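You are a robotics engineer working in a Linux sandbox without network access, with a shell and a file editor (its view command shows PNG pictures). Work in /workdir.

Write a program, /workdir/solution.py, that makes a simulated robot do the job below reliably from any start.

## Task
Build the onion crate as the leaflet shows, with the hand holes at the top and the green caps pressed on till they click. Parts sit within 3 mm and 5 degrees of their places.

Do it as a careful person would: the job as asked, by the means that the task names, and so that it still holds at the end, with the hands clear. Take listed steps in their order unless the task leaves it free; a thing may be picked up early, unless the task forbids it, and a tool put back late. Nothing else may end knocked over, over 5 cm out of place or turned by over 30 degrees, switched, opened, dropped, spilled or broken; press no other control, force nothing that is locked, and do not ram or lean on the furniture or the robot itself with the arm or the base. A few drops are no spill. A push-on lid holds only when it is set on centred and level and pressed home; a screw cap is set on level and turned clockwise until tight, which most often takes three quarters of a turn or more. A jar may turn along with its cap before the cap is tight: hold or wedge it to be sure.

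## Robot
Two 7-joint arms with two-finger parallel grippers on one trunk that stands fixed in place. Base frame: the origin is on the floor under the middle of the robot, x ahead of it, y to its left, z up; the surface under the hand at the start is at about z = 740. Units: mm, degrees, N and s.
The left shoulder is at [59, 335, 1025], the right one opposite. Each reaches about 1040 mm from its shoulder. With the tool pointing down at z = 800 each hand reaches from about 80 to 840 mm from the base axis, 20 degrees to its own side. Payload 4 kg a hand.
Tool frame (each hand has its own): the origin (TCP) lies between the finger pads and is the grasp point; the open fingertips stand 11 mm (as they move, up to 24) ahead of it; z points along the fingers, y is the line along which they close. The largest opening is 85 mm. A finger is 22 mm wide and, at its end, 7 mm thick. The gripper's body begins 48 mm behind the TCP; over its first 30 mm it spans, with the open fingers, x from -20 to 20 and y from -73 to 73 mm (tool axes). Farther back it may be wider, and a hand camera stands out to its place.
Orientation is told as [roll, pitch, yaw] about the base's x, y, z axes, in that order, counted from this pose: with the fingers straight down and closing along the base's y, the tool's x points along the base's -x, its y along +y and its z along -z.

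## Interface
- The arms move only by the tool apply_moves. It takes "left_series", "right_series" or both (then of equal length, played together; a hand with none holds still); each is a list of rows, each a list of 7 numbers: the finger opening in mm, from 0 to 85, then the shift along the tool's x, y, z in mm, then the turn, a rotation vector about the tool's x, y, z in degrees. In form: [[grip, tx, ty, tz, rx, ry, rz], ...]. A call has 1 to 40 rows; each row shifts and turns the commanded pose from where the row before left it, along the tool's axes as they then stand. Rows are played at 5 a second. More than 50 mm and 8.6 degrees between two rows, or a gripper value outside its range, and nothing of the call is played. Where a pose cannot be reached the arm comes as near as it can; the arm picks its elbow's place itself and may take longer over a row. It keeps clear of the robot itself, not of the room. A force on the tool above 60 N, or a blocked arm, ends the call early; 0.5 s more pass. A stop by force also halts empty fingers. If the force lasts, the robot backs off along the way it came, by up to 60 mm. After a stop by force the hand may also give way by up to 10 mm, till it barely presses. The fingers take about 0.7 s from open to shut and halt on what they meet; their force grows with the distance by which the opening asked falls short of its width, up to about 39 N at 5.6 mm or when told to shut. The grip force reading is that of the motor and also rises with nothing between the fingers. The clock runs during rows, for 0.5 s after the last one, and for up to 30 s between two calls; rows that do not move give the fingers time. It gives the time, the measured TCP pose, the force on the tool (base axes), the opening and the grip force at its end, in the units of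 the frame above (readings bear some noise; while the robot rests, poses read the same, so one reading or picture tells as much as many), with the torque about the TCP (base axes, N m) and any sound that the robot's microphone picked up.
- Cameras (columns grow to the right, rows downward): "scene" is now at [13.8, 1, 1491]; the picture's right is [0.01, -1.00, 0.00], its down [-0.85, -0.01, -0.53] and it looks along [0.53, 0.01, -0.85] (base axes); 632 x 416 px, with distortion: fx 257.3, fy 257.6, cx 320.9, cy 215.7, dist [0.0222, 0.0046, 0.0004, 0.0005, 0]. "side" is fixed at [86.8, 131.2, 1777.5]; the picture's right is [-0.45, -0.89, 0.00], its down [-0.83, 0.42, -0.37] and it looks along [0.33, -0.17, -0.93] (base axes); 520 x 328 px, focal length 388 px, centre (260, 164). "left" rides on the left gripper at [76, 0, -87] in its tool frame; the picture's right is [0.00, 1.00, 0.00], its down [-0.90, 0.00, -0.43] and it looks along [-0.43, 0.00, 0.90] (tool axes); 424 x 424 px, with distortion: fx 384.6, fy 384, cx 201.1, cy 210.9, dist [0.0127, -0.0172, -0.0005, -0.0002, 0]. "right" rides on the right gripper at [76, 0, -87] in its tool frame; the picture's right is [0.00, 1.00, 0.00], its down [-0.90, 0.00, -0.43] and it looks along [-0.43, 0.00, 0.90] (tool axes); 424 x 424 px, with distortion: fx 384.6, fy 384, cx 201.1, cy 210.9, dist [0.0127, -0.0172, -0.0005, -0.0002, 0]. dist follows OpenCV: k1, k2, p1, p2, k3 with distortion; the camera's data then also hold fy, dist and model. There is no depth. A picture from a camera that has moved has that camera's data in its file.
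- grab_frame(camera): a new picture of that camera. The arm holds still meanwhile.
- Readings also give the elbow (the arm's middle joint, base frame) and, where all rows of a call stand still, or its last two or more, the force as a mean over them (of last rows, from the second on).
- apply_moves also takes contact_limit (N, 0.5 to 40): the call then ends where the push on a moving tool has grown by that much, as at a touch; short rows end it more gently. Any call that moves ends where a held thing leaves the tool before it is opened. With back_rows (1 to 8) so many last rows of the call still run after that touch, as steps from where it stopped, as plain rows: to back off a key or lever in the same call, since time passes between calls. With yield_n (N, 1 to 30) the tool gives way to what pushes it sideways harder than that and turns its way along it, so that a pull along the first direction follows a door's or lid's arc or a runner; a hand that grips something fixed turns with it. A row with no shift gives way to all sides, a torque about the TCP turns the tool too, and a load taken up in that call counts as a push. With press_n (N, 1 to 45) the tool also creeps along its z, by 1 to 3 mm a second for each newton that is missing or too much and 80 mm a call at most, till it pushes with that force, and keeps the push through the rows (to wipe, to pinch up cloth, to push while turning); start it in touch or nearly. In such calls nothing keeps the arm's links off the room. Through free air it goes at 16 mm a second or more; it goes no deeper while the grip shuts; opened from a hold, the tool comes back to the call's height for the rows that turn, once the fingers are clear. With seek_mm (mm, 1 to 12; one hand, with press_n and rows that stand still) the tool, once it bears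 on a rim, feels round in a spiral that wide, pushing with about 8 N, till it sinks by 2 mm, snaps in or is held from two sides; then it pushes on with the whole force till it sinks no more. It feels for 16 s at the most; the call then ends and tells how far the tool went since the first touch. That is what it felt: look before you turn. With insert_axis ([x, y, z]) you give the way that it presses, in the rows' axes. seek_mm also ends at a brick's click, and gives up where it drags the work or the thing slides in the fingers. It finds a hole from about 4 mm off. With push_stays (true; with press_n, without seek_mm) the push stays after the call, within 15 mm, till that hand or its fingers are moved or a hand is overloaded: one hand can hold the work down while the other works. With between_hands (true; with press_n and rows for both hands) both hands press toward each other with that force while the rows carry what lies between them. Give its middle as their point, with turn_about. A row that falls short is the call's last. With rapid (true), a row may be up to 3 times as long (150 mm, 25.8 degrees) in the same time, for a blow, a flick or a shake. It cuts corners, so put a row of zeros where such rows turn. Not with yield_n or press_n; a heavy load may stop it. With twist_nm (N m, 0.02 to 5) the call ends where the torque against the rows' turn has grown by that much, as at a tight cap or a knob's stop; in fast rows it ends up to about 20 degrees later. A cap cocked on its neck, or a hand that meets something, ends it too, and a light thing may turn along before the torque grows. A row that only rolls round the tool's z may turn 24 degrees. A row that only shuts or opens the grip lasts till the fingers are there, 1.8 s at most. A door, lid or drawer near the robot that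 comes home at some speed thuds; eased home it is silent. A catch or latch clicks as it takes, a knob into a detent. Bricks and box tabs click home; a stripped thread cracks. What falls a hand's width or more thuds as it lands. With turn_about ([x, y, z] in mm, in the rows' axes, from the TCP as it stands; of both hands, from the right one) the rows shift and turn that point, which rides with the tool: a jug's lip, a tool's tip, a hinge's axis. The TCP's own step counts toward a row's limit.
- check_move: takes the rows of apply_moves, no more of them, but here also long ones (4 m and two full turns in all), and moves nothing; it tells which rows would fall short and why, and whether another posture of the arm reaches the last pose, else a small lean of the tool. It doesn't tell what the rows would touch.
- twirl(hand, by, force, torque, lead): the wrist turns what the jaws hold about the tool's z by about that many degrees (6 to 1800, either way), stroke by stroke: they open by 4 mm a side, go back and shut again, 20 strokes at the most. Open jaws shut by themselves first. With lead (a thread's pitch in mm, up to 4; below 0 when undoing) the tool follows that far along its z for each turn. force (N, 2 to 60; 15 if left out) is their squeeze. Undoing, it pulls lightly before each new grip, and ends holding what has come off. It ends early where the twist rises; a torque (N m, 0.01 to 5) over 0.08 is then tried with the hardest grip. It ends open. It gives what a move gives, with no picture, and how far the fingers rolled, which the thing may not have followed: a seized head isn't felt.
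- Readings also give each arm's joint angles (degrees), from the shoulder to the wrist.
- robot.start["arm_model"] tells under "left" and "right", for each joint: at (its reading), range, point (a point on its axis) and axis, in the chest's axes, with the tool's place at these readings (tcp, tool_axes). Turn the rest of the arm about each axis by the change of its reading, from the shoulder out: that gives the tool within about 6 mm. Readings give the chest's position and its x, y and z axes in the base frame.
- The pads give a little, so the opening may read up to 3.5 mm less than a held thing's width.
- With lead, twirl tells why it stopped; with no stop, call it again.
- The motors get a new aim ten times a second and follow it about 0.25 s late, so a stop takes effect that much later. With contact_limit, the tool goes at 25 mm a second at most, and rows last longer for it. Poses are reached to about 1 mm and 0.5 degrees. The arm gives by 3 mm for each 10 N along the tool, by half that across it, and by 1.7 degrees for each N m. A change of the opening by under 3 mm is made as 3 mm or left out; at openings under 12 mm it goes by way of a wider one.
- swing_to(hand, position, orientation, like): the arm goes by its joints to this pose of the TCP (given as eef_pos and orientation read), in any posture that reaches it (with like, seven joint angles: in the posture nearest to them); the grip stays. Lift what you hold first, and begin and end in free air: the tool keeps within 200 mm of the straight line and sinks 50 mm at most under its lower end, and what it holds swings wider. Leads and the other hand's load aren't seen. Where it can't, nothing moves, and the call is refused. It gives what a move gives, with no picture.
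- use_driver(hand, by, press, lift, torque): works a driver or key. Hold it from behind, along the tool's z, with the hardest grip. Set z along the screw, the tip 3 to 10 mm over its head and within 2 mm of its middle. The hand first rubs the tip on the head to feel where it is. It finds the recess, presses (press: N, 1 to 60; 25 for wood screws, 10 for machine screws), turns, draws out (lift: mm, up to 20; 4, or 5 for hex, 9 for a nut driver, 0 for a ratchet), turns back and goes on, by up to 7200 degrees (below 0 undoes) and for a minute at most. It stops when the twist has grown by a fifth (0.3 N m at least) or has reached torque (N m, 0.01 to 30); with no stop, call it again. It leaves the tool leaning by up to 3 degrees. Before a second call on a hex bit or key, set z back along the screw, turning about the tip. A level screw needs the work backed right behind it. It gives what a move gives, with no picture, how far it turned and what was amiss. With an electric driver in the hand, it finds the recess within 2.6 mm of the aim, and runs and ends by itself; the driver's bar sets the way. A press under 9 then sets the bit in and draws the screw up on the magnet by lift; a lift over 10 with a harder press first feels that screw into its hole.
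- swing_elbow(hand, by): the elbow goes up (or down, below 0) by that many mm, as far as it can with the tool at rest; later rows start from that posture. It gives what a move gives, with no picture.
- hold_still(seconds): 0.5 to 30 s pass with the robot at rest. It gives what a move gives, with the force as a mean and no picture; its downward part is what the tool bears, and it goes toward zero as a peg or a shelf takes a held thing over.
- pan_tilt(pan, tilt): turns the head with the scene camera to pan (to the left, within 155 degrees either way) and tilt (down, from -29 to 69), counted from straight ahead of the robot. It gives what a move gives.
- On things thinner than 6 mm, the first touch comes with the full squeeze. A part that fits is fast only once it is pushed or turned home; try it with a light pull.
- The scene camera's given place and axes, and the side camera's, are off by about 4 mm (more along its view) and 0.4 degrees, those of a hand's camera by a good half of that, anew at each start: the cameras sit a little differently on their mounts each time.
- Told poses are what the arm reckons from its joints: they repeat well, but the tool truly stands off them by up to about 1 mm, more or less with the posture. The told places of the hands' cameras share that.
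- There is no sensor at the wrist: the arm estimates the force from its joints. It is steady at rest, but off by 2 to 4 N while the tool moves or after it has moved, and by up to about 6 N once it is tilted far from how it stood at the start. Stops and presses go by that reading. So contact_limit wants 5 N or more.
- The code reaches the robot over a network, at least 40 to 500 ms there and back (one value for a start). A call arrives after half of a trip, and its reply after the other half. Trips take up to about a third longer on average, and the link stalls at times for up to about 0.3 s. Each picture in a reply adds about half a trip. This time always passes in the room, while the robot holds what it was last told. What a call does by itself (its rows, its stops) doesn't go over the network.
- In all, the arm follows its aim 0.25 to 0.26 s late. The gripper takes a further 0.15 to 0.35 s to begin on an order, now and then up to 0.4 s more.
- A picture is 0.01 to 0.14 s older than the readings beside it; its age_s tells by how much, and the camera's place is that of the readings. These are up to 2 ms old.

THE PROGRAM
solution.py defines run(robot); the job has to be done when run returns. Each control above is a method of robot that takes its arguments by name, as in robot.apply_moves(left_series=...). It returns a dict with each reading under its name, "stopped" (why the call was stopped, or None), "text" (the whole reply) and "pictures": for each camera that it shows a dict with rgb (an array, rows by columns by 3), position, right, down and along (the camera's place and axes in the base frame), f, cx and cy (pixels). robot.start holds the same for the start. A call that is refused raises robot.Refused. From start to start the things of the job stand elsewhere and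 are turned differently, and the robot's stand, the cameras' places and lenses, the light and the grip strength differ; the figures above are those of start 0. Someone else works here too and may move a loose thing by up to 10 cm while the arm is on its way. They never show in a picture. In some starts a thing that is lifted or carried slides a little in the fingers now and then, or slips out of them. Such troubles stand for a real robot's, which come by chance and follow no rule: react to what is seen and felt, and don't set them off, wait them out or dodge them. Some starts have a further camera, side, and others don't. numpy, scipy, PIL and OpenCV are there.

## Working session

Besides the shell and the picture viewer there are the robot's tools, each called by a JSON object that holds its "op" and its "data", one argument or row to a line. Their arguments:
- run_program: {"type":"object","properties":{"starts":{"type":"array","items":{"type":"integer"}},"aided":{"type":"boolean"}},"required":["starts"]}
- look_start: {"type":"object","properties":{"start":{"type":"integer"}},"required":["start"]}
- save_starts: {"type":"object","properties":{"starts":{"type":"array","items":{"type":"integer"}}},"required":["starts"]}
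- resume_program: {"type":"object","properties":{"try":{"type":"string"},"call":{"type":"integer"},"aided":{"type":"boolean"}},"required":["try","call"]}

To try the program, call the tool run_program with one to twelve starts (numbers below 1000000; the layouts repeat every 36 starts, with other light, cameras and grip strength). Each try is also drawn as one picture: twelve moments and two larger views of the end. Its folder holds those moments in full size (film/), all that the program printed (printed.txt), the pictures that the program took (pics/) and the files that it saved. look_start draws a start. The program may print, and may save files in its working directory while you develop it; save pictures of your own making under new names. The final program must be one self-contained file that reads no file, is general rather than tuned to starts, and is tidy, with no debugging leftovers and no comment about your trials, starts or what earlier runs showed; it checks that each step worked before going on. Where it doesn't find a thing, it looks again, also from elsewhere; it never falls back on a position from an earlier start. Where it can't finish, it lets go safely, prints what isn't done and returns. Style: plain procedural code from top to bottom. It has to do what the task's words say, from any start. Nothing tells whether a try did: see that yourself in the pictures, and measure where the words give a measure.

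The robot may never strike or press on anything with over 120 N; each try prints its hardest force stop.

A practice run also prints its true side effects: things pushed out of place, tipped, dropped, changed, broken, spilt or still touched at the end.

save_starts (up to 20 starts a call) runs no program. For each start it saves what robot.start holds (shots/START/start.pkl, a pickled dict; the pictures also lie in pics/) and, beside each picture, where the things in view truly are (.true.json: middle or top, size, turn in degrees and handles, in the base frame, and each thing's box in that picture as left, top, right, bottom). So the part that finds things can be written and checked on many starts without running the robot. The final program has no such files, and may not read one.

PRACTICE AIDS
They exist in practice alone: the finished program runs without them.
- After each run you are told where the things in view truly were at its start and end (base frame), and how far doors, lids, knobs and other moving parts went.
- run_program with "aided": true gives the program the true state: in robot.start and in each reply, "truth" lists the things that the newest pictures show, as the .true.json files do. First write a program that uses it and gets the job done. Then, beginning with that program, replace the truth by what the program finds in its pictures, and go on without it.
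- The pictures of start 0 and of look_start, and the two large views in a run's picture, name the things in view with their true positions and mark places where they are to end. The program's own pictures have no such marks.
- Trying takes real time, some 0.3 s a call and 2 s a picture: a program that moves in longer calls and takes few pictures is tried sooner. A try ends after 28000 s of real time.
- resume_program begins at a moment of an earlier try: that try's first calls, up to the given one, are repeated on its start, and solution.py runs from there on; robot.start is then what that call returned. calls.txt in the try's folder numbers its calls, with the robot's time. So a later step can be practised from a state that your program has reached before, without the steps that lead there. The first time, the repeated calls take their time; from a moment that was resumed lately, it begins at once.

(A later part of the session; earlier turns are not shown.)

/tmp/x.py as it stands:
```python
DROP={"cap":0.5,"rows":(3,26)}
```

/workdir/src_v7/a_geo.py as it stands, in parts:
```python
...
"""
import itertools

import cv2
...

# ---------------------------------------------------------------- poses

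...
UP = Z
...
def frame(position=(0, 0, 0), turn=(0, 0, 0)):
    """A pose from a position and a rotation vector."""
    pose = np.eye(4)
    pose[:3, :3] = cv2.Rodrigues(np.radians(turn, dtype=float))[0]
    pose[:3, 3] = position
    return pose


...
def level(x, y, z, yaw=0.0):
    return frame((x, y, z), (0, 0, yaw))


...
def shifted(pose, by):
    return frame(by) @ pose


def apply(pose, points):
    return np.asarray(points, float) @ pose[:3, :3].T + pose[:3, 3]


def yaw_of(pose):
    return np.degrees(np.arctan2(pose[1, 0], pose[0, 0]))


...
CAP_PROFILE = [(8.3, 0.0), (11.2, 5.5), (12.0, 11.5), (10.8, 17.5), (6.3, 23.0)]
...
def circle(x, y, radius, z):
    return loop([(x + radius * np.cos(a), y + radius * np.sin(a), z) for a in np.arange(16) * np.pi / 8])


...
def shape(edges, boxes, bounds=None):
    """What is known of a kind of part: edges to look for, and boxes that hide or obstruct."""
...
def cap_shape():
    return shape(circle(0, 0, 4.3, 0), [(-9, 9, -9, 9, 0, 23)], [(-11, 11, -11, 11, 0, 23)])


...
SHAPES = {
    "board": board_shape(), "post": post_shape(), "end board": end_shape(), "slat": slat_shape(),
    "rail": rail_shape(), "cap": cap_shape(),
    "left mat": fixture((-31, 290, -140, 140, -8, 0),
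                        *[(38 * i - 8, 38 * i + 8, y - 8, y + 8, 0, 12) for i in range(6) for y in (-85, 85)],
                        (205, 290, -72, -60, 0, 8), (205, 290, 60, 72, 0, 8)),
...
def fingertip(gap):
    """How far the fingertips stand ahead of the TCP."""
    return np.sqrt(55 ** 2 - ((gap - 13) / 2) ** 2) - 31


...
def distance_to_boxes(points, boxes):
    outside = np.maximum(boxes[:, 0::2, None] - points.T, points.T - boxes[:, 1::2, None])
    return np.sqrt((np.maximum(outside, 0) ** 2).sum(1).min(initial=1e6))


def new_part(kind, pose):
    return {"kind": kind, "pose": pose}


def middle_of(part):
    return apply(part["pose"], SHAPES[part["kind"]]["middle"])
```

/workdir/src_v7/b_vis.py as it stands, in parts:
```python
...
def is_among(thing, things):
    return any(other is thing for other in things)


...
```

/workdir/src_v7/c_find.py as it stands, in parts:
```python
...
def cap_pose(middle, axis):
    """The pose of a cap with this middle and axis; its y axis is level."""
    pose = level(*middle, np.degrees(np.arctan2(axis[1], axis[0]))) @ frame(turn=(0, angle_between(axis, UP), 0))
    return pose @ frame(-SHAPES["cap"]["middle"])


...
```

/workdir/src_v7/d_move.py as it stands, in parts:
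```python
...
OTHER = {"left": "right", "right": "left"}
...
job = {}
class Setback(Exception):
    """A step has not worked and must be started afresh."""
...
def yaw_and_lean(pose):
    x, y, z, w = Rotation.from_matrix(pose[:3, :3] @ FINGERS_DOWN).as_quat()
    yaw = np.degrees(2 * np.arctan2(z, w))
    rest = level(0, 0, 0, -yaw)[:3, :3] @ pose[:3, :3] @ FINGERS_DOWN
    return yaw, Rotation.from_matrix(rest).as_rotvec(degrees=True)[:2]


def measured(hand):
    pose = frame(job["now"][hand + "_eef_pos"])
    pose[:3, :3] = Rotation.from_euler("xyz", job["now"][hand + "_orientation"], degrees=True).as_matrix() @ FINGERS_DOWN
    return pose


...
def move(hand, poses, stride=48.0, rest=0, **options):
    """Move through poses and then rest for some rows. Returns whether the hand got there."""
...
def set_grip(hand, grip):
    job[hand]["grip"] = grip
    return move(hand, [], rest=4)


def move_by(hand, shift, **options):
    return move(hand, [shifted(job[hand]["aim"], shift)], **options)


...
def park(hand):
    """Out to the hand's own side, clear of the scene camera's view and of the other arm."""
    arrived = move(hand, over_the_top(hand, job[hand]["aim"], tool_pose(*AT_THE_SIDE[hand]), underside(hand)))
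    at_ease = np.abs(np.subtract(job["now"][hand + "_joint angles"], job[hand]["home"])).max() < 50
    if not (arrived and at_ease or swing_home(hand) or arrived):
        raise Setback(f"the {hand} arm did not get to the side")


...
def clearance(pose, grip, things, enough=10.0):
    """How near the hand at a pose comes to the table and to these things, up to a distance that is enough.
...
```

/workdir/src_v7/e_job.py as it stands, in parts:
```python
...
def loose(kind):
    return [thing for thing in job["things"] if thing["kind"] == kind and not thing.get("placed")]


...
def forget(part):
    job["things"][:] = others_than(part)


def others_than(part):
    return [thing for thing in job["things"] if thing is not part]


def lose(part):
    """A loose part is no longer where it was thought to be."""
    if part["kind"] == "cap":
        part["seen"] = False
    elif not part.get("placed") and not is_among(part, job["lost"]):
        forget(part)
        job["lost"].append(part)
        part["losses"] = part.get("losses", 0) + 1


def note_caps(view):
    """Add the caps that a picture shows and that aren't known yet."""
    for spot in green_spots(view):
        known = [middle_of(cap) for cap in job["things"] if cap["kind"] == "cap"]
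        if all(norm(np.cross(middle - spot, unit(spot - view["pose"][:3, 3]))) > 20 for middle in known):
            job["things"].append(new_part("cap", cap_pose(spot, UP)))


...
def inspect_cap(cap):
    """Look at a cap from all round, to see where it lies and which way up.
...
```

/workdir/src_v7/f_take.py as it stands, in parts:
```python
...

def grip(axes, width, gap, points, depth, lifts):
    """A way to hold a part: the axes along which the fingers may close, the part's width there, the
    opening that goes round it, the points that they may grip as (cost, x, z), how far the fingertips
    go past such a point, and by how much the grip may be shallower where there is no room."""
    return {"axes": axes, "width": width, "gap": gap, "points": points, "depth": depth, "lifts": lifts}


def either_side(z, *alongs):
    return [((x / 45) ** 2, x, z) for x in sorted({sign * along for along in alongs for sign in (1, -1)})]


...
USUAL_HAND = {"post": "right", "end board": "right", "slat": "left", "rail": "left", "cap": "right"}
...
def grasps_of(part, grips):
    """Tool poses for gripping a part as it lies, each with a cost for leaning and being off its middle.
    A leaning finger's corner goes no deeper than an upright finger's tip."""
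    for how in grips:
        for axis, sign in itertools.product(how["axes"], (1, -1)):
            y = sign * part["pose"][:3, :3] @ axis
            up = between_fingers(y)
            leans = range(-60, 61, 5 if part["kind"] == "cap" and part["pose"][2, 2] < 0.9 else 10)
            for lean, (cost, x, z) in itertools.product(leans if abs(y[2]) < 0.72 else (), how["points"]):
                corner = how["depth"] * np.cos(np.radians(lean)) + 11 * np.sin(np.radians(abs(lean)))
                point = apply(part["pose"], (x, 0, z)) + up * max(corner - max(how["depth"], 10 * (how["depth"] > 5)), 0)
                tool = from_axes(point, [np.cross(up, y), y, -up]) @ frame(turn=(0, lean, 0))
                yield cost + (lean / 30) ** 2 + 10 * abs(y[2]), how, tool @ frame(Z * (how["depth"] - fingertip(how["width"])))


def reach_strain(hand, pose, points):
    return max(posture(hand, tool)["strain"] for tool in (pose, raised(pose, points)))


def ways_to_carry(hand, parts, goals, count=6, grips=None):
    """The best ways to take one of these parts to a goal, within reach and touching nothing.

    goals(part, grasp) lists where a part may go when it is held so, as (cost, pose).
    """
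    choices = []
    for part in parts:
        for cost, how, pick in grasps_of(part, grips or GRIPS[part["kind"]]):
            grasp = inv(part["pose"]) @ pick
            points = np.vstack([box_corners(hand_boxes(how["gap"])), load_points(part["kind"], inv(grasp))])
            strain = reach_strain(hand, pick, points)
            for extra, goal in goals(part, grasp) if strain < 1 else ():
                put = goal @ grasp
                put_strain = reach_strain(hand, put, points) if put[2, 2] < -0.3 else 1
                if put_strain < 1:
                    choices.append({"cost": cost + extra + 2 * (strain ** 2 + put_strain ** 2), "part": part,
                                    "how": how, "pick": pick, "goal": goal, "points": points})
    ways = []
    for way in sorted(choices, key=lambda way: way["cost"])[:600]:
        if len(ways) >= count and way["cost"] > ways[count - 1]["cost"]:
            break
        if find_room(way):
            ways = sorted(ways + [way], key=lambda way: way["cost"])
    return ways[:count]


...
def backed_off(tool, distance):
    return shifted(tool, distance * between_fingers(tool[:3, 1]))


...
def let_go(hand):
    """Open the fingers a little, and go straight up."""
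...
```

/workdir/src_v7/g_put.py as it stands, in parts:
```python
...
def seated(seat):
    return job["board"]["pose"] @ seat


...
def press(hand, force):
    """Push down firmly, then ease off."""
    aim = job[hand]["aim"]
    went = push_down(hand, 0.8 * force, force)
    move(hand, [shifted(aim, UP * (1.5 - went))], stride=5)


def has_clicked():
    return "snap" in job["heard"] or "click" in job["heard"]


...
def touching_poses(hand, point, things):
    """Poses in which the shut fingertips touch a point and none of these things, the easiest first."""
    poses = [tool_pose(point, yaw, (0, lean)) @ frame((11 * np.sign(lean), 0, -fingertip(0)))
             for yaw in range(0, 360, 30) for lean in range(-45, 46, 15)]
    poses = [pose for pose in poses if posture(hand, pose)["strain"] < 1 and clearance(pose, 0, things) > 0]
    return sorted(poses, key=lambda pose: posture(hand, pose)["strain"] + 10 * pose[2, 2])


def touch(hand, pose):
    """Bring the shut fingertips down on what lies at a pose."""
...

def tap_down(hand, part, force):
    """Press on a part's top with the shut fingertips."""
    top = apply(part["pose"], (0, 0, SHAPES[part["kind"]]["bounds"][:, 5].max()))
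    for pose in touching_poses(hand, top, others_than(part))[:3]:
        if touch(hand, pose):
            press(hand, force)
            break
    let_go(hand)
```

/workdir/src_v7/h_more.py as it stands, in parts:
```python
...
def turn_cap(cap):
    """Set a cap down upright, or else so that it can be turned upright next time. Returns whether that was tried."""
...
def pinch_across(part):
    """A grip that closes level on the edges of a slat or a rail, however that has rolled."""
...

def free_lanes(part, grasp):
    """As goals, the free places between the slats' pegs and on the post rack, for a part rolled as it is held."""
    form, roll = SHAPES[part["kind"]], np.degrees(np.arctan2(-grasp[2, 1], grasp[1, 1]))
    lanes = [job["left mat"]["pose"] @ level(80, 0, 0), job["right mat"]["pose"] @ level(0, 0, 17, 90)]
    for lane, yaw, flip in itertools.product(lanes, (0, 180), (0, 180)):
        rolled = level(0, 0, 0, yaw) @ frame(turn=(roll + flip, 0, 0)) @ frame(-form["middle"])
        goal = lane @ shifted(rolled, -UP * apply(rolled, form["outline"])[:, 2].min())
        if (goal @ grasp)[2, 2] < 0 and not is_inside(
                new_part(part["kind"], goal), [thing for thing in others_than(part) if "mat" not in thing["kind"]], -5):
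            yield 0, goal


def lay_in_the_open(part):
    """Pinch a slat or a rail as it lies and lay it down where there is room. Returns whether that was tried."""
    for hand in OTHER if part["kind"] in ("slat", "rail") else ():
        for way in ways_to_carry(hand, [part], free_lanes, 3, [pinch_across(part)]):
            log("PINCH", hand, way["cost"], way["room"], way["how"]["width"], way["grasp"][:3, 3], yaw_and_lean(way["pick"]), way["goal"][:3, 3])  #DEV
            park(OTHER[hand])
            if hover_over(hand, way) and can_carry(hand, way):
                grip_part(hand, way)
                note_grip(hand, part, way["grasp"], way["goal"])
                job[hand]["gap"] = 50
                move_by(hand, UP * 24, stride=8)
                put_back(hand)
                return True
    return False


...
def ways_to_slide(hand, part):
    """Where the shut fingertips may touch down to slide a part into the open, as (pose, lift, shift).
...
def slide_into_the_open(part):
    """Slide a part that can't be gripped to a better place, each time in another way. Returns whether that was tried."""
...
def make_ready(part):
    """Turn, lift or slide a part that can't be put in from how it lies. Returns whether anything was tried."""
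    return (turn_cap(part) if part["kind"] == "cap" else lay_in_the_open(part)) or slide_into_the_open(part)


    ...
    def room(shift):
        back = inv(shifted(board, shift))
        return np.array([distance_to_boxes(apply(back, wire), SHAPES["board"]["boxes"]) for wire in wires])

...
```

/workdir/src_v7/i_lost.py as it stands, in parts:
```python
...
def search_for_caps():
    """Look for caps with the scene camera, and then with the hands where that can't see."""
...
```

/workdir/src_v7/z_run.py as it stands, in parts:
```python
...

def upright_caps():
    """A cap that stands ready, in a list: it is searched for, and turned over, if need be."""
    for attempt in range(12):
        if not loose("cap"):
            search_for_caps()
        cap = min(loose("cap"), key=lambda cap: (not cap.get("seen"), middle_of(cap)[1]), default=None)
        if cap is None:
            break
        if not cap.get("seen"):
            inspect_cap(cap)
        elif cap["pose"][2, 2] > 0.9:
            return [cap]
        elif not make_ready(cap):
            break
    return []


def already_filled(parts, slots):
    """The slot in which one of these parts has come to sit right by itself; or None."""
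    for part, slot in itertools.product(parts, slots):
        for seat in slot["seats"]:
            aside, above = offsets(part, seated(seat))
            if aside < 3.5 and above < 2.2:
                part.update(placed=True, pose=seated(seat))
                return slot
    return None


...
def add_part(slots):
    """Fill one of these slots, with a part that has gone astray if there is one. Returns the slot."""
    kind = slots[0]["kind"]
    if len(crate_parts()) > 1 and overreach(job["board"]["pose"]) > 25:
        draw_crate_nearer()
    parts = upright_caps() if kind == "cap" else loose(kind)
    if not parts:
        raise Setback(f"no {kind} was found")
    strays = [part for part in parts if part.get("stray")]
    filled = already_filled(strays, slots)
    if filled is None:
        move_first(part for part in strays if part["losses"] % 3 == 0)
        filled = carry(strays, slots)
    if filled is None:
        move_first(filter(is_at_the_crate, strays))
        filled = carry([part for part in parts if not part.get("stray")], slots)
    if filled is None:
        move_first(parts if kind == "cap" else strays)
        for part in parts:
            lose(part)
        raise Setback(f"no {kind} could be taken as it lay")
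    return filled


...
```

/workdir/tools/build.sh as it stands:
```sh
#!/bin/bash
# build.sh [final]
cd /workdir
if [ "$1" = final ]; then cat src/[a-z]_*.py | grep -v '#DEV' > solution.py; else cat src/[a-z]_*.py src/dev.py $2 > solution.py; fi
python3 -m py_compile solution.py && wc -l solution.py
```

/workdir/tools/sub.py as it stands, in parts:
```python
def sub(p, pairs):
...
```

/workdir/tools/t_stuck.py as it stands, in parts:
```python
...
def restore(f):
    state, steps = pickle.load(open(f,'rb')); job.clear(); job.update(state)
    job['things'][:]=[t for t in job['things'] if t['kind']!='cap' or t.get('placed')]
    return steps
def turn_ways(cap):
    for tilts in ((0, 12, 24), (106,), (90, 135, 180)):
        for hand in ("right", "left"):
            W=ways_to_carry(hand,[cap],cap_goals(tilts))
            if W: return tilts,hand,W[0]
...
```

```bash
cd /workdir; cat tools/sub.py; cat > /tmp/e1.py <<'EOF'
exec(open('tools/sub.py').read())
sub('a_geo.py',[('''    return shape(circle(0, 0, 4.3, 0), [(-9, 9, -9, 9, 0, 23)], [(-11, 11, -11, 11, 0, 23)])
''','''    skin = np.array([point for radius, z in CAP_PROFILE for point, _ in circle(0, 0, radius, z)])
    return {**shape(circle(0, 0, 4.3, 0), [(-9, 9, -9, 9, 0, 23)], [(-11, 11, -11, 11, 0, 23)]), "wire": skin}
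''')])
sub('f_take.py',[(('def grip(axes','def either_side'),'''def grip(axes, width, gap, points, depth, lifts, asides=(0,)):
    """A way to hold a part: the axes along which the fingers may close, the part's width there, the
    opening that goes round it, the points that they may grip as (cost, x, z), how far the fingertips
    go past such a point, by how much the grip may be shallower where there is no room, and by how
    much the point may be off the middle of the pads."""
    return {"axes": axes, "width": width, "gap": gap, "points": points, "depth": depth, "lifts": lifts, "asides": asides}


'''),
('''                yield cost + (lean / 30) ** 2 + 10 * abs(y[2]), how, tool @ frame(Z * (how["depth"] - fingertip(how["width"])))
''','''                for aside in how["asides"]:
                    yield (cost + (lean / 30) ** 2 + 10 * abs(y[2]) + abs(aside) / 5, how,
                           tool @ frame((aside, 0, how["depth"] - fingertip(how["width"]))))
''')])
sub('h_more.py',[('''def free_lanes(part, grasp):''','''def pinch_round(cap):
    """A grip that closes level on a cap, however that lies."""
    axes = [level(0, 0, 0, yaw)[:3, 0] @ cap["pose"][:3, :3] for yaw in range(0, 180, 15)]
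    return {**grip(axes, 26, 35, [(0, 0, 11.5)], 7, (0, 2, 4, 6), (0, 4, -4)), "any width": True}


def free_spots(cap):
    """Goals for a cap as it lies: the middle of the room in front of the post rack, or of the left mat."""
    others = [middle_of(other) for other in loose("cap") if other is not cap]
    spots = apply(job["right mat"]["pose"], [(-70, y, 13) for y in (0, -45, 45, -90, 90)])
    spots = [spot for spot in spots if all(norm(spot - other) > 50 for other in others)][:1]
    places = [(0, spot) for spot in spots] + [(3, apply(job["left mat"]["pose"], (80, 0, 13)))]
    goals = [(cost, level(*spot, yaw) @ shifted(cap["pose"], -middle_of(cap))) for cost, spot in places for yaw in (0, 90, 180, 270)]
    return lambda part, grasp: goals


def free_lanes(part, grasp):'''),
('''    """Pinch a slat or a rail as it lies and lay it down where there is room. Returns whether that was tried."""
    for hand in OTHER if part["kind"] in ("slat", "rail") else ():
        for way in ways_to_carry(hand, [part], free_lanes, 3, [pinch_across(part)]):
''','''    """Pinch a slat, a rail or a cap as it lies and lay it down where there is room. Returns whether that was tried."""
    if part["kind"] in ("post", "end board"):
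        return False
    goals, how = (free_spots(part), pinch_round(part)) if part["kind"] == "cap" else (free_lanes, pinch_across(part))
    for hand in (USUAL_HAND[part["kind"]], OTHER[USUAL_HAND[part["kind"]]]):
        for way in ways_to_carry(hand, [part], goals, 3, [how]):
'''),
('''    return (turn_cap(part) if part["kind"] == "cap" else lay_in_the_open(part)) or slide_into_the_open(part)''',
'''    return part["kind"] == "cap" and turn_cap(part) or lay_in_the_open(part) or slide_into_the_open(part)''')])
EOF
python3 /tmp/e1.py; cat > tools/t_stuck2.py <<'EOF'
__name__='x'
exec(open('/workdir/tools/t_stuck.py').read())
def pinch_ways(cap):
    for hand in ('right','left'):
        W=ways_to_carry(hand,[cap],free_spots(cap),3,[pinch_round(cap)])
        if W: return hand,round(W[0]['cost'],1),W[0]['room'],yaw_and_lean(W[0]['pick']),W[0]['goal'][:3,3]
for f,m,ax in (('runs/028_start86/s0781.pkl',(460.59,-108.34,752.85),(-0.98,0.17,-0.08)),('runs/028_start8/s0791.pkl',(474.99,-155.24,759.53),(-0.14,0.69,-0.71))):
    restore(f); cap=new_part('cap',cap_pose(np.array(m),np.array(ax))); job['things'].append(cap)
    t=time.time(); print(pinch_ways(cap), time.time()-t)
    t=time.time(); r=turn_ways(cap); print(r and r[:2], time.time()-t)
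    t=time.time(); print('slides',[(p[:3,3]-m,yaw_and_lean(p),l,s) for p,l,s in itertools.islice(ways_to_slide('right',cap),1)], time.time()-t)
EOF
python3 tools/t_stuck2.py
```

```text
def sub(p, pairs):
    p='/workdir/src/'+p; s=open(p).read()
    for a,b in pairs:
        if isinstance(a,tuple):
            i=s.index(a[0]); j=s.index(a[1],i) if a[1] else len(s); s=s[:i]+b+s[j:]
        else:
            assert a in s,(p,a); s=s.replace(a,b)
    open(p,'w').write(s)
None 8.59014081954956
None 37.663535594940186
slides [(array([27.86, -8.92, 22.51]), (np.float64(270.0), array([ 0., 45.])), 2, array([-22.,   0.,   0.]))] 14.779476165771484
('right', np.float64(1.1), (3.2, 0), (np.float64(180.0), array([-0., -5.])), array([ 377.23, -233.48,  769.17])) 5.275301933288574
None 38.59307599067688
slides [(array([  7.72, -33.36,  21.87]), (np.float64(150.0), array([ -0., -45.])), 2, array([ 0., 97.,  0.]))] 38.28145718574524
```

```bash
cd /workdir; python3 tools/plan.py 0 6 8 14 21 31 35 > /tmp/plan_old.txt; cat > /tmp/e2.py <<'EOF'
exec(open('tools/sub.py').read())
sub('a_geo.py',[('import itertools\n','import functools\nimport itertools\n')])
sub('f_take.py',[('''            strain = reach_strain(hand, pick, points)
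''','''            strain = reach_strain(hand, pick, points)
            picks = functools.cache(functools.partial(free_picks, part, how, pick))
'''),
(('''                                    "how": how, "pick": pick, "goal"''','# ------'),'''                                    "how": how, "picks": picks, "goal": goal, "points": points})
    ways = []
    for way in itertools.islice((way for way in sorted(choices, key=lambda way: way["cost"]) if way["picks"]()), 600):
        if len(ways) >= count and way["cost"] > ways[count - 1]["cost"]:
            break
        if find_room(way):
            ways = sorted(ways + [way], key=lambda way: way["cost"])
    return ways[:count]


def room_round(part, how, tool):
    return min(clearance(tool, gap, others_than(part)) for gap in (how["gap"], how["width"]))


def free_picks(part, how, deepest):
    """The depths of a grip at which the hand touches nothing, as (lift, tool pose, room)."""
    picks = [(lift, backed_off(deepest, lift)) for lift in how["lifts"]]
    picks = [(lift, pick, room_round(part, how, pick)) for lift, pick in picks if clearance(pick, how["gap"], [part]) > 1.2]
    return [(lift, pick, room) for lift, pick, room in picks if room > 1.2]


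def find_room(way):
    """Settle on the deepest grip at which the hand touches nothing, neither taking nor putting."""
    for lift, pick, room in way["picks"]():
        grasp = inv(way["part"]["pose"]) @ pick
        room = min(room, room_round(way["part"], way["how"], way["goal"] @ grasp))
        if room > 1.2:
            way.update(pick=pick, grasp=grasp, cost=way["cost"] + max(0.5 - room / 10, 0) + lift / 30)
            way["room"] = round(float(room), 1), lift  #DEV
            return True
    return False


''')])
EOF
python3 /tmp/e2.py; python3 tools/plan.py 0 6 8 14 21 31 35 > /tmp/plan_new.txt; cat /tmp/plan_old.txt /tmp/plan_new.txt | sort | cut -c1-220; python3 tools/t_stuck2.py
```

```text
 0 [535  30]    0/0.0/0   0/0.0/0  10/0.1/0  20/0.9/0 |   0/0.0/0 -10/0.2/0 |   0/0.2/0  10/0.2/0 | -10/0.3/4 -10/0.3/4 | -10/0.3/0   0/0.7/12 |   0/0.1/0   0/0.1/0 | 10s
 0 [535  30]    0/0.0/0   0/0.0/0  10/0.1/0  20/0.9/0 |   0/0.0/0 -10/0.2/0 |   0/0.2/0  10/0.2/0 | -10/0.3/4 -10/0.3/4 | -10/0.3/0   0/0.7/12 |   0/0.1/0   0/0.1/0 | 9s
 6 [631 142]  -10/0.1/0  20/0.8/0  50/10.1/18  50/3.9/0 | -10/0.2/0  XXXXXX |  10/0.2/0  10/0.2/0 |   0/0.1/0   0/0.1/0 |   0/0.1/0   0/0.7/12 |   0/0.1/0  10/0.9/0 | 7s
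 6 [631 142]  -10/0.1/0  20/0.8/0  50/10.1/18  50/3.9/0 | -10/0.2/0  XXXXXX |  10/0.2/0  10/0.2/0 |   0/0.1/0   0/0.1/0 |   0/0.1/0   0/0.7/12 |   0/0.1/0  10/0.9/0 | 8s
 8 [518  54]    0/0.0/0   0/0.0/0 -20/1.8/6  20/0.6/0 |   0/0.0/0 -30/1.7/0 |  10/0.2/0  10/0.2/0 |  10/0.2/0 -10/0.3/4 | -10/0.4/0   0/0.7/12 |   0/0.1/0   0/0.1/0 | 8s
 8 [518  54]    0/0.0/0   0/0.0/0 -20/1.8/6  20/0.6/0 |   0/0.0/0 -30/1.7/0 |  10/0.2/0  10/0.2/0 |  10/0.2/0 -10/0.3/4 | -10/0.4/0   0/0.7/12 |   0/0.1/0   0/0.1/0 | 9s
14 [529 -11]    0/0.0/0   0/0.0/0 -10/0.1/0  20/0.4/0 |   0/0.0/0 -10/0.4/0 |  10/0.2/0  10/0.2/0 | -10/0.3/4 -10/0.3/4 | -10/0.3/0   0/0.7/12 |   0/0.1/0   0/0.1/0 | 11s
14 [529 -11]    0/0.0/0   0/0.0/0 -10/0.1/0  20/0.4/0 |   0/0.0/0 -10/0.4/0 |  10/0.2/0  10/0.2/0 | -10/0.3/4 -10/0.3/4 | -10/0.3/0   0/0.7/12 |   0/0.1/0   0/0.1/0 | 8s
21 [488 107]    0/0.0/0  10/0.1/0 -10/0.1/0  30/1.3/0 |   0/0.0/0 -10/0.3/0 |   0/0.3/0  10/0.2/0 | -10/0.4/4 -10/0.5/4 |   0/0.7/12 -20/0.8/0 |   0/0.1/0   0/0.1/0 | 10s
21 [488 107]    0/0.0/0  10/0.1/0 -10/0.1/0  30/1.3/0 |   0/0.0/0 -10/0.3/0 |   0/0.3/0  10/0.2/0 | -10/0.4/4 -10/0.5/4 |   0/0.7/12 -20/0.8/0 |   0/0.1/0   0/0.1/0 | 8s
31 [ 557 -109]    0/0.0/0   0/0.0/0   0/1.3/0  10/0.1/0 |   0/0.0/0 -10/0.8/0 |  10/0.2/0  20/1.8/0 |   0/0.1/0 -20/1.7/8 |   0/0.1/0  30/1.8/12 |   0/0.1/0  30/1.2/0 | 14s
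31 [ 557 -109]    0/0.0/0   0/0.0/0   0/1.3/0  10/0.1/0 |   0/0.0/0 -10/0.8/0 |  10/0.2/0  20/1.8/0 |   0/0.1/0 -20/1.7/8 |   0/0.1/0  30/1.8/12 |   0/0.1/0  30/1.2/0 | 9s
35 [626 125]    0/0.1/0  20/0.7/0 -30/2.1/0  60/5.1/0 |  10/0.1/0 -40/2.8/8 |  10/0.2/0  10/0.2/0 |   0/0.1/0   0/0.1/0 |   0/0.1/0   0/0.7/12 |   0/0.1/0  10/1.1/0 | 7s
35 [626 125]    0/0.1/0  20/0.7/0 -30/2.1/0  60/5.1/0 |  10/0.1/0 -40/2.8/8 |  10/0.2/0  10/0.2/0 |   0/0.1/0   0/0.1/0 |   0/0.1/0   0/0.7/12 |   0/0.1/0  10/1.1/0 | 8s
('right', np.float64(2.2), (2.3, 6), (np.float64(90.0), array([  0., -35.])), array([ 393.03, -248.6 ,  761.92])) 4.5459372997283936
((106,), 'right') 10.781560897827148
slides [(array([27.86, -8.92, 22.51]), (np.float64(270.0), array([ 0., 45.])), 2, array([-22.,   0.,   0.]))] 10.002976179122925
('right', np.float64(1.1), (3.2, 0), (np.float64(180.0), array([-0., -5.])), array([ 377.23, -233.48,  769.17])) 3.0092196464538574
None 29.555465698242188
slides [(array([  7.72, -33.36,  21.87]), (np.float64(150.0), array([ -0., -45.])), 2, array([ 0., 97.,  0.]))] 30.43654179573059
```

```bash
cd /workdir; cat > tools/t_stuck3.py <<'EOF'
__name__='x'
exec(open('/workdir/tools/t_stuck.py').read())
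def log(*a): pass
def pinch_ways(cap):
    for hand in ('right','left'):
        W=ways_to_carry(hand,[cap],free_spots(cap),1,[pinch_round(cap)])
        if W: return hand[0]+' %.1f %s lean %d'%(W[0]['cost'],W[0]['room'],yaw_and_lean(W[0]['pick'])[1][1])
rng=np.random.default_rng(int(sys.argv[1]))
runs=sorted(glob.glob('runs/02[67]_start*'))
for n in range(int(sys.argv[2])):
    r=runs[rng.integers(len(runs))]; restore(sorted(glob.glob(r+'/s*.pkl'))[-2])
    B=job['board']['pose']; R=job['right mat']['pose']
    while True:
        mode=sys.argv[3] if len(sys.argv)>3 else rng.choice(['side','side','end','rack'])
        s=rng.choice([-1,1]); d=rng.choice([0,0,6,15])
        if mode=='side': p=apply(B,(rng.uniform(-120,120),s*(94.5+d),0))
        if mode=='end': p=apply(B,(s*(134.5+d),rng.uniform(-80,80),0))
        if mode=='rack': p=apply(R,(rng.choice([-32.5-d,32.5+d,59.5,100.5,124.5]),rng.uniform(-116,116),0))
        if mode=='in': p=apply(B,(rng.uniform(-89,89),rng.uniform(-49,49),0))
        for z in ([770] if mode=='in' else [752,760]):
            p[2]=z; dist=min(distance_to_boxes(apply(inv(t['pose']),p[None]),SHAPES[t['kind']]['boxes']) for t in job['things'])
            if dist>11.7: break
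        else: continue
        break
    tilt=rng.choice([0,60,90,135,180]); cap=new_part('cap',cap_pose(p,(level(0,0,0,rng.uniform(0,360))@frame(turn=(0,tilt,0)))[:3,2])); job['things'].append(cap)
    t=time.time(); res=pinch_ways(cap); sl=None
    if res is None:
        hand="left" if p[1]>0 else "right"
        sl=[(s.astype(int),l) for _,l,s in itertools.islice(ways_to_slide(hand,cap),1)]
    print(r[9:],mode,'yaw %d'%yaw_of(B),p.astype(int),apply(inv(B),p)[:2].astype(int),tilt,'|',res,sl,'%.0fs'%(time.time()-t),flush=True)
EOF
(timeout 560 python3 tools/t_stuck3.py 1 45 > /tmp/s1.txt 2>&1 &) ; timeout 560 python3 tools/t_stuck3.py 2 22 in > /tmp/s2.txt 2>&1; sleep 5; cat /tmp/s1.txt /tmp/s2.txt
```

```text
start99 end yaw -93 [ 423 -115  760] [149 -56] 180 | r 1.0 (1.5, 6) lean -20 None 3s
start107 rack yaw -12 [ 681 -176  760] [ 168 -252] 135 | r 0.4 (1.3, 0) lean 0 None 2s
start102 rack yaw -9 [ 401 -255  760] [  31 -366] 90 | r 0.6 (2.0, 0) lean -14 None 1s
start105 side yaw -94 [433  93 752] [ -23 -109] 0 | r 0.7 (2.0, 0) lean -20 None 1s
start102 side yaw -9 [360  11 752] [ -52 -109] 90 | r 2.1 (1.8, 0) lean -40 None 3s
start99 end yaw -93 [ 488 -105  752] [134   6] 135 | r 2.1 (1.3, 6) lean -35 None 3s
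start104 side yaw -85 [392  17 752] [   3 -109] 60 | r 0.7 (2.0, 0) lean -20 None 2s
start101 side yaw -83 [646 -46 752] [100  94] 135 | None [] 18s
start104 end yaw -85 [ 441 -110  752] [134 -70] 90 | r 2.4 (2.5, 6) lean -40 None 3s
start103 side yaw 12 [580  64 752] [ 81 109] 60 | r 3.0 (2.6, 6) lean -39 None 4s
start104 end yaw -85 [ 456 -124  760] [149 -56] 90 | r 0.7 (2.0, 0) lean -20 None 2s
start105 rack yaw -94 [ 412 -139  760] [ 210 -112] 60 | r 0.1 (4.1, 0) lean -4 None 1s
start96 side yaw -94 [612 -10 752] [ 90 100] 180 | None [] 36s
start103 side yaw 12 [538  39 752] [34 94] 60 | r 2.4 (2.3, 2) lean -24 None 3s
start104 rack yaw -85 [ 426 -232  760] [255 -93] 180 | r 1.2 (2.5, 0) lean -9 None 2s
start105 rack yaw -94 [ 519 -118  760] [180  -7] 135 | r 0.1 (4.1, 0) lean -4 None 2s
start99 rack yaw -93 [ 510 -160  760] [188  32] 180 | r 0.3 (3.2, 0) lean -9 None 2s
start105 side yaw -94 [630  -9 752] [64 94] 60 | None [] 25s
start106 rack yaw -84 [ 655 -328  760] [363  36] 180 | r 0.0 (5.0, 0) lean 0 None 1s
start105 side yaw -94 [446 146 752] [ -77 -100] 90 | r 1.0 (2.0, 0) lean -24 None 2s
start98 end yaw -89 [516 172 760] [-140  -63] 90 | l 0.9 (1.3, 4) lean -20 None 5s
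start105 side yaw -94 [437  32 752] [  36 -100] 0 | r 1.3 (2.0, 0) lean -29 None 1s
start99 side yaw -93 [587  60 752] [-37  94] 180 | None [] 42s
start106 side yaw -84 [688 101 752] [-61 109] 0 | None [] 24s
start97 rack yaw -85 [ 510 -213  760] [243   0] 135 | r 0.3 (3.2, 0) lean -9 None 2s
start101 side yaw -83 [446  40 752] [-10 -94] 135 | r 2.4 (1.2, 6) lean -40 None 3s
start99 rack yaw -93 [ 470 -270  760] [300   0] 60 | r 0.5 (1.8, 0) lean -9 None 2s
start101 side yaw -83 [441  81 752] [-51 -94] 0 | r 2.4 (1.2, 6) lean -40 None 2s
start97 rack yaw -85 [ 534 -195  760] [227  25] 0 | r 0.3 (3.2, 0) lean -9 None 1s
start105 end yaw -94 [560 -74 760] [134  30] 180 | r 1.2 (1.8, 4) lean -20 None 3s
start102 side yaw -9 [346  29 752] [-68 -94] 60 | r 6.2 (1.4, 4) lean 45 None 4s
start101 side yaw -83 [657  -9 752] [ 64 109] 60 | None [] 24s
start106 side yaw -84 [473  42 752] [ -23 -109] 135 | r 0.7 (2.0, 0) lean -20 None 2s
start97 rack yaw -85 [ 510 -331  760] [361 -10] 180 | r 0.3 (3.2, 0) lean -9 None 1s
start98 side yaw -89 [684 -79 752] [113 100] 60 | None [] 21s
start105 end yaw -94 [499 -76 760] [140 -30] 0 | r 1.1 (1.6, 0) lean -20 None 1s
start98 rack yaw -89 [ 633 -200  760] [234  48] 180 | r 0.1 (5.0, 0) lean 0 None 2s
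start98 end yaw -89 [580 167 752] [-134    0] 60 | l 1.9 (1.9, 6) lean -35 None 5s
start96 side yaw -94 [633 129 752] [-51 109] 90 | None [(array([45, 77,  0]), -2.5)] 67s
start104 end yaw -85 [415 157 752] [-134  -77] 180 | r 1.9 (1.3, 4) lean -24 None 3s
start99 rack yaw -93 [ 443 -233  760] [265 -29] 180 | r 1.2 (2.5, 0) lean -9 None 2s
start104 end yaw -85 [533 165 752] [-134   41] 60 | l 1.9 (1.7, 2) lean -24 None 6s
start100 side yaw -90 [467 120 752] [ -89 -109] 90 | r 0.7 (2.0, 0) lean -20 None 3s
start101 end yaw -83 [571 180 752] [-134   46] 90 | l 2.6 (1.4, 6) lean -39 None 5s
start103 side yaw 12 [454  20 752] [-50  94] 135 | r 1.8 (2.3, 2) lean -24 None 5s
start106 in yaw -84 [550 -29 770] [ 55 -39] 60 | None [] 48s
start105 in yaw -94 [524 142 770] [-79 -22] 0 | None [] 39s
start97 in yaw -85 [505  42 770] [-11  16] 0 | None [] 52s
start96 in yaw -94 [506  56 770] [ 32 -10] 180 | None [] 117s
start97 in yaw -85 [522 -37 770] [69 27] 90 | None [] 87s
start106 in yaw -84 [550  -8 770] [ 34 -38] 90 | None [] 88s
start107 in yaw -12 [609 132 770] [32 34] 180 | None [] 92s
start99 in yaw -93 [525  10 770] [16 35] 90 | r 2.2 (1.7, 6) lean 14 None 5s
```

```bash
cd /workdir; cat > /tmp/e3.py <<'EOF'
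exec(open('tools/sub.py').read())
sub('e_job.py',[(('def lose(part):','def note_caps'),'''def lose(part):
    """A loose part is no longer where it was thought to be."""
    if part.get("placed") or is_among(part, job["lost"]):
        return
    part.update(seen=False, losses=part.get("losses", 0) + 1)
    if part["kind"] != "cap":
        forget(part)
        job["lost"].append(part)


''')])
sub('g_put.py',[(('def tap_down(',None),'''def tap_down(hand, part, force):
    """Press on a part's top with the shut fingertips. Returns whether they got there."""
    top = apply(part["pose"], (0, 0, SHAPES[part["kind"]]["bounds"][:, 5].max()))
    touched = any(touch(hand, pose) for pose in touching_poses(hand, top, others_than(part))[:3])
    if touched:
        press(hand, force)
    let_go(hand)
    return touched


''')])
sub('z_run.py',[(('def upright_caps():','def already_filled'),'''def precedence(cap):
    """First the cap that has just been looked at, then one that got away, and last one that keeps doing so."""
    losses = cap.get("losses", 0)
    return not cap.get("seen"), losses > 2, losses == 0, middle_of(cap)[1]


def slot_under(cap, slots):
    """The slot on whose peg a cap already sits; or None."""
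    for slot in slots:
        x, y, z = apply(inv(seated(slot["seats"][0])), middle_of(cap)) - SHAPES["cap"]["middle"]
        if np.hypot(x, y) < 9 and abs(z) < 18:
            return slot
    return None


def upright_caps(slots):
    """A cap that stands ready, in a list: it is searched for, and turned over, if need be."""
    for attempt in range(12):
        if not loose("cap"):
            search_for_caps()
        cap = min(loose("cap"), key=precedence, default=None)
        if cap is None:
            break
        if not cap.get("seen"):
            inspect_cap(cap)
        elif cap["pose"][2, 2] > 0.9 or slot_under(cap, slots):
            return [cap]
        elif not make_ready(cap):
            lose(cap)
            raise Setback("a cap could not be turned upright")
    return []


def pressed_on(cap, slots):
    """Press home a cap that has fallen onto a peg; one that stays silent under two firm presses has
    clicked as it fell. Returns its slot, or None if it sits on no peg."""
    slot = slot_under(cap, slots)
    if slot is not None:
        log("ON PEG", middle_of(cap))  #DEV
        cap["pose"], job["heard"] = seated(slot["seats"][0]), ""
        park("left")
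        if not all(has_clicked() or tap_down("right", cap, 40) for attempt in range(2)):
            lose(cap)
            raise Setback("the cap could not be pressed on")
        cap["placed"] = True
    return slot


'''),
('parts = upright_caps() if','parts = upright_caps(slots) if'),
('''    filled = already_filled(strays, slots)
''','''    filled = pressed_on(parts[0], slots) if kind == "cap" else already_filled(strays, slots)
''')])
EOF
python3 /tmp/e3.py; grep -n "seen\|losses" src/[a-z]_*.py | grep -v '"""' | cut -c1-170; grep -n "def is_among" -A3 src/*.py
```

```text
src/b_vis.py:57:    runs, seen = np.ascontiguousarray((points - eye).T), np.ones(len(points), bool)
src/b_vis.py:61:        near = np.flatnonzero(seen & crosses(low.min(0), high.max(0), pace))
src/b_vis.py:62:        seen[near] = ~crosses(low, high, pace[:, near]).any(0)
src/b_vis.py:63:    return seen
src/b_vis.py:243:    seen = [(view, visible_edges(view, parts)) for view in views]
src/b_vis.py:244:    seen = [(view, edges) for view, edges in seen if len(edges["owner"]) > 5]
src/b_vis.py:245:    if not seen:
src/b_vis.py:247:    speeds = [np.percentile(norm(pixel_motion(view, edges["points"], about), axis=1), 85, axis=0) for view, edges in seen]
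src/b_vis.py:254:    for view, edges in seen:
src/c_find.py:131:    seen = 8 + 0.2 * np.clip((green - outside)[:, clear] / contrast[clear], 0, 1).sum(0)
src/c_find.py:134:    miss = seen - (extent[:, :, None] / np.maximum(normals @ spokes[clear].T, 1e-3)).min(1)
src/c_find.py:135:    free = np.c_[spokes[clear], np.ones(len(seen))]
src/e_job.py:61:    part.update(seen=False, losses=part.get("losses", 0) + 1)
src/e_job.py:114:    cap.update(seen=norm(middle - middle_of(cap)) < 45, pose=cap_pose(middle, UP))
src/h_more.py:36:                    cap.update(pose=way["goal"], seen=False)
src/i_lost.py:93:            seen = [dict(view, parts=view["parts"] + [part]) for view in views]
src/i_lost.py:94:            fit(seen, [body([part], pose @ frame(form["middle"]), (4, 4, 4, 4, 4, 4))], reaches=(4, 3, 2.5))
src/i_lost.py:97:                results.append((evidence(seen, maps, part) * (1.15 if rests_level else 1), part, seen))
src/i_lost.py:100:    score, part, seen = max(results, key=lambda result: result[0], default=(0, None, None))
src/i_lost.py:103:    tell_which_way_round(seen, part, 0)
src/z_run.py:19:    losses = cap.get("losses", 0)
src/z_run.py:20:    return not cap.get("seen"), losses > 2, losses == 0, middle_of(cap)[1]
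src/z_run.py:40:        if not cap.get("seen"):
src/z_run.py:136:        move_first(part for part in strays if part["losses"] % 3 == 0)
src/b_vis.py:153:def is_among(thing, things):
src/b_vis.py-154-    return any(other is thing for other in things)
src/b_vis.py-155-
src/b_vis.py-156-
```

```bash
cd /workdir; cat > /tmp/e4.py <<'EOF'
exec(open('tools/sub.py').read())
sub('z_run.py',[(('def slot_under(','def upright_caps'),'''def off_its_seat(cap, slot):
    return apply(inv(seated(slot["seats"][0])), middle_of(cap)) - SHAPES["cap"]["middle"]


def slot_under(cap, slots):
    """The slot on whose peg a cap already sits; or None."""
    return next((slot for slot in slots if norm(off_its_seat(cap, slot) / (9, 9, 18)) < 1), None)


'''),
(('def pressed_on(','def already_filled'),'''def pressed_on(cap, slots):
    """Press home a cap that has fallen onto a peg. One that sits all the way down and stays silent under
    two firm presses has clicked as it fell. Returns its slot, or None if it sits on no peg."""
    slot = slot_under(cap, slots)
    if slot is not None:
        log("ON PEG", off_its_seat(cap, slot))  #DEV
        is_down = off_its_seat(cap, slot)[2] < 2
        cap["pose"], job["heard"] = seated(slot["seats"][0]), ""
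        park("left")
        pressed = all(has_clicked() or tap_down("right", cap, 40) for attempt in range(2))
        if not (has_clicked() or pressed and is_down):
            lose(cap)
            raise Setback("the cap did not click")
        cap["placed"] = True
    return slot


''')])
EOF
python3 /tmp/e4.py; grep CHECKPOINT runs/026_start98/log.txt | grep cap;  grep CHECKPOINT runs/027_start103/log.txt | grep cap
cat > /tmp/peg.py <<'EOF'
_lower, _line_up, SEEN = lower, line_up, {}
def let_fall(hand, why):
    log("INJECTED", why, apply(inv(job["board"]["pose"]), measured(hand)[:3, 3]))
    job[hand]["grip"] = 34
    part, job[hand]["holds"] = job[hand]["holds"], None
    move(hand, [], rest=5)
    move_by(hand, 30 * UP)
    set_grip(hand, 0)
    job[hand]["holds"] = part
    raise Setback("the cap slipped from the fingers")
def lower(hand, slot, seat):
    if slot["kind"] == "cap" and id(slot) not in SEEN and len(SEEN) < 3:
        SEEN[id(slot)] = 1
        move_by(hand, UP * (8, -2, 3)[len(SEEN) - 1], rest=3)
        let_fall(hand, "over the peg")
    return _lower(hand, slot, seat)
EOF
```

```text
 656.6 CHECKPOINT call 441 cap 4 cpu 51.07
 723.8 CHECKPOINT call 480 cap 3 cpu 57.93
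 785.2 CHECKPOINT call 517 cap 2 cpu 63.46
 848.0 CHECKPOINT call 554 cap 1 cpu 71.72
 745.1 CHECKPOINT call 504 cap 4 cpu 61.85
 809.6 CHECKPOINT call 542 cap 3 cpu 69.0
 873.2 CHECKPOINT call 579 cap 2 cpu 78.06
 938.3 CHECKPOINT call 617 cap 1 cpu 85.53
```

```bash
cd /workdir; (echo 'RESUME=("026_start98",441)'; cat /tmp/peg.py) > /tmp/x.py; tools/build.sh dev /tmp/x.py; sed -n 438,444p runs/026_start98/calls.txt | cut -c1-150
```

```text
2463 solution.py
438 655.4 s apply_moves
439 656.6 s apply_moves
440 656.7 s grab_frame
441 656.8 s grab_frame
442 662.6 s apply_moves
443 664.0 s hold_still
444 664.8 s check_move
```

{"op": "resume_program", "data": {
  "try": "026_start98",
  "call": 441
}}

```text
start 98: the program ran to its end; ended at 1172 s after 299 calls; force stops 0; side effects: none; picture: runs/029_start98/film.png
truly, at the start (base frame, mm): bottom board middle [582.0, 34.0, 749.0], turned -89.0 degrees; slat middle [410.0, 320.0, 765.0], turned -90.0 degrees; slat middle [448.0, 320.0, 765.0], turned -90.0 degrees; slat middle [486.0, 320.0, 765.0], turned -90.0 degrees; slat middle [524.0, 320.0, 765.0], turned -90.0 degrees; slat middle [562.0, 320.0, 765.0], turned -90.0 degrees; slat middle [600.0, 320.0, 765.0], turned -90.0 degrees; top rail middle [632.0, 320.0, 761.0], turned -90.0 degrees; top rail middle [680.0, 320.0, 761.0], turned -90.0 degrees; corner post middle [510.0, -164.0, 820.0], turned -90.0 degrees; corner post middle [510.0, -228.0, 820.0], turned -90.0 degrees; corner post middle [510.0, -292.0, 820.0], turned -90.0 degrees; corner post middle [510.0, -356.0, 820.0], turned -90.0 degrees; end board middle [590.0, -260.0, 799.0], turned -90.0 degrees; end board middle [655.0, -260.0, 799.0], turned -90.0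 degrees; ball cap middle [456.0, -108.0, 751.0], turned 94.0 degrees
truly, at the end (base frame, mm): bottom board middle [582.0, 34.0, 749.0], turned -89.0 degrees; slat middle [517.0, 34.0, 843.0], turned 91.0 degrees; slat middle [647.0, 35.0, 809.0], turned 91.0 degrees; slat middle [517.0, 33.0, 809.0], turned -89.0 degrees; slat middle [647.0, 35.0, 775.0], turned 91.0 degrees; slat middle [517.0, 33.0, 775.0], turned -89.0 degrees; slat middle [647.0, 35.0, 843.0], turned 91.0 degrees; top rail middle [517.0, 33.0, 866.0], turned -89.0 degrees; top rail middle [647.0, 35.0, 866.0], turned 91.0 degrees; corner post middle [515.0, 138.0, 812.0], turned -88.0 degrees; corner post middle [519.0, -72.0, 812.0], turned 0.0 degrees; corner post middle [645.0, 140.0, 812.0], turned -179.0 degrees; corner post middle [649.0, -70.0, 812.0], turned 91.0 degrees; end board middle [581.0, 139.0, 809.0], turned -179.0 degrees; end board middle [584.0, -71.0, 809.0], turned 1.0 degrees; ball cap middle [515.0, 138.0, 883.0], turned 13.0 degrees
Setback: the cap slipped from the fingers
Setback: the cap is not where it was
Setback: the cap slipped from the fingers
Setback: the cap slipped from the fingers
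The crate is built.
```

```bash
cd /workdir; grep -vE "view |green|outline|hole|crate |held|  off" runs/029_start98/log.txt | cut -c1-170
```

```text
 658.0 CHECKPOINT call 442 cap 4 cpu 0.87
 664.6    resync left [-0.6 -0.3  6.9  0.5  0.6 -0.1]
 678.9    resync right [ 2.81 -4.61 -0.63  0.27  0.2  -0.48]
 683.0 cap [ 429.45 -292.37  758.74] tilt 0.0 [0. 0. 1.] 0.91
 683.0 WAY right cap 0.38 room (3.0, 2) grasp [ 2.73  0.   28.99] [  0. -10.] rolls -23 -120
 697.0 take cap [ 0.1  -0.23 -0.   -0.   -0.    0.  ] found 0.95 39 lag [-0.28  0.29  0.1 ] None
 702.6 gripped True 24.0 [0.1, -1.0, -0.3]
 702.6    in fingers [-0.48  0.2  -0.23  0.23 -0.14 -0.1 ] 0.93
 715.2 INJECTED over the peg [107.02 -65.25 165.3 ]
 720.0 SETBACK the cap slipped from the fingers 
 740.2 board [-0.95  0.65 -0.   -0.   -0.   -0.04] 0.85 0.0 [582.85  34.92 758.     0.    -0.   -89.11]
 761.1 cap [517.99 -72.47 884.76] tilt 0.0 [-0. -0.  1.] 0.88
 777.0 cap [518.13 -72.57 883.62] tilt 0.0 [-0.  0.  1.] 0.81
 777.0 ON PEG [ 1.48 -1.38  1.12]
 788.2   push 50 7 stopped [  0.2   0.6 -18.4] [1.2, 0.0, 1.1]
 791.8    NEW heard snap
 791.8   push 32.0 40 stopped [ 3.7  1.  -1. ] [-0.2, -0.5, 1.1]
 796.8 CHECKPOINT call 521 cap 3 cpu 15.2
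 801.1    resync right [-2.92 -3.08  4.63  0.7  -1.1   0.31]
 813.5 cap [ 415.17 -227.49  758.7 ] tilt 0.0 [-0.  0.  1.] 0.88
 813.5 WAY right cap 0.39 room (2.9, 2) grasp [ 2.73  0.   28.99] [  0. -10.] rolls -30 -113
 827.0 take cap [-8.63 -3.66  0.    0.   -0.   -0.  ] found 0.12 40 lag [-1.11  1.28  0.65] None
 827.0 SETBACK the cap is not where it was 
 839.1 board [ 0.07 -0.24  0.   -0.   -0.    0.01] 0.84 0.0 [582.61  34.85 758.     0.    -0.   -89.11]
 858.6 cap [ 468.59 -181.66  758.87] tilt 0.0 [0. 0. 1.] 0.86
 873.6 cap [ 468.71 -181.7   758.56] tilt 0.0 [0. 0. 1.] 0.91
 873.6 WAY right cap 0.31 room (2.6, 0) grasp [-0.    0.   27.22] [0. 0.] rolls -42 30
 886.6 take cap [-0.22 -0.51 -0.   -0.    0.   -0.  ] found 0.82 40 lag [-0.57  1.35 -0.32] None
 892.4 gripped True 24.0 [-0.4, 0.1, -1.1]
 892.4    in fingers [ 0.36  0.02  0.17 -0.17 -0.05 -0.09] 0.73
 903.9 INJECTED over the peg [104.15  65.36 153.5 ]
 908.4 SETBACK the cap slipped from the fingers 
 926.6 board [-0.63  0.72  0.   -0.   -0.   -0.16] 0.83 0.0 [582.66  34.67 758.     0.    -0.   -89.12]
 949.4 cap [648.02 -70.37 884.29] tilt 0.0 [ 0. -0.  1.] 0.9
 949.4 ON PEG [ 1.04 -1.27  1.79]
 954.9   push 50 7 stopped [  0.2  -0.1 -19. ] [1.1, 0.3, -0.6]
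 958.9    NEW heard snap
 958.9   push 32.0 40 - [ 4.6  1.2 -1.4] [-2.0, -1.4, 36.3]
 965.7 CHECKPOINT call 622 cap 2 cpu 31.77
 980.8 cap [ 455.   -108.51  750.9 ] tilt 0.0 [0. 0. 1.] 0.7
 980.8 WAY right cap 0.9 room (1.5, 2) grasp [ 0.   -2.73 28.99] [-0. 10.] rolls 56 -59
 994.6 take cap [ 0.53 -0.68 -0.   -0.    0.    0.  ] found 0.79 37 lag [ 0.23 -0.18  0.65] None
1001.2 gripped True 24.0 [0.2, 0.3, -1.5]
1001.2    in fingers [ 0.15  0.17 -0.4   0.    0.1   0.05] 0.62
1012.8 INJECTED over the peg [-105.43  -67.54  160.9 ]
1017.4 SETBACK the cap slipped from the fingers 
1034.9 board [-0.58  0.63  0.   -0.   -0.   -0.14] 0.85 0.0 [582.73  34.75 758.     0.    -0.   -89.07]
1051.6 cap [514.69 139.13 885.37] tilt 0.0 [0. 0. 1.] 0.89
1051.6 ON PEG [-0.47 -1.33  2.87]
1066.2   push 50 7 stopped [  0.4   0.4 -18.8] [1.2, -0.5, -0.3]
1070.2    NEW heard snap
1070.2   push 32.0 40 - [ 0.8  2.5 -1.4] [-1.5, -2.6, 38.2]
1076.7 CHECKPOINT call 686 cap 1 cpu 41.8
1097.4 cap [ 577.05 -393.51  758.95] tilt 0.0 [-0.  0.  1.] 0.79
1097.4 WAY right cap 0.72 room (3.0, 2) grasp [ 1.39 -5.19 29.56] [-0. 20.] rolls 121 1
1105.5    check left 5 row 3, 4 (row 3: joint 6 at its end (1 is at the shoulder); short by 24.0 mm and 10.0 degrees; another posture
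1113.0 take cap [-0.1   0.13 -0.   -0.    0.    0.  ] found 0.77 39 lag [ 0.5  -1.55 -2.23] None
1118.8 gripped True 23.5 [0.3, -0.7, -1.6]
1118.8    in fingers [-0.2   0.17  0.4   0.17 -0.11 -0.09] 0.85
1134.6   push 17.1 7 - [  1.    0.7 -13.9] [-0.3, -0.5, 3.1]
1134.6 down short 0.86
1137.8    NEW heard snap
1137.8   push 22.4 28 - [ 3.   2.4 -3.4] [-1.0, -3.6, 20.7]
1164.0 inspect [('s', 0.65, 103), ('s', 0.81, 154), ('s', 0.78, 171), ('s', 0.7, 193), ('s', 0.77, 209), ('s', 0.77, 59), ('r', 0.94, 776), ('r', 0.86, 620), ('p', 0.81, 
1172.2    home left [-47.1, 12.1, -22.3, 87.5, 4.6, 81.2, 114.5]
```

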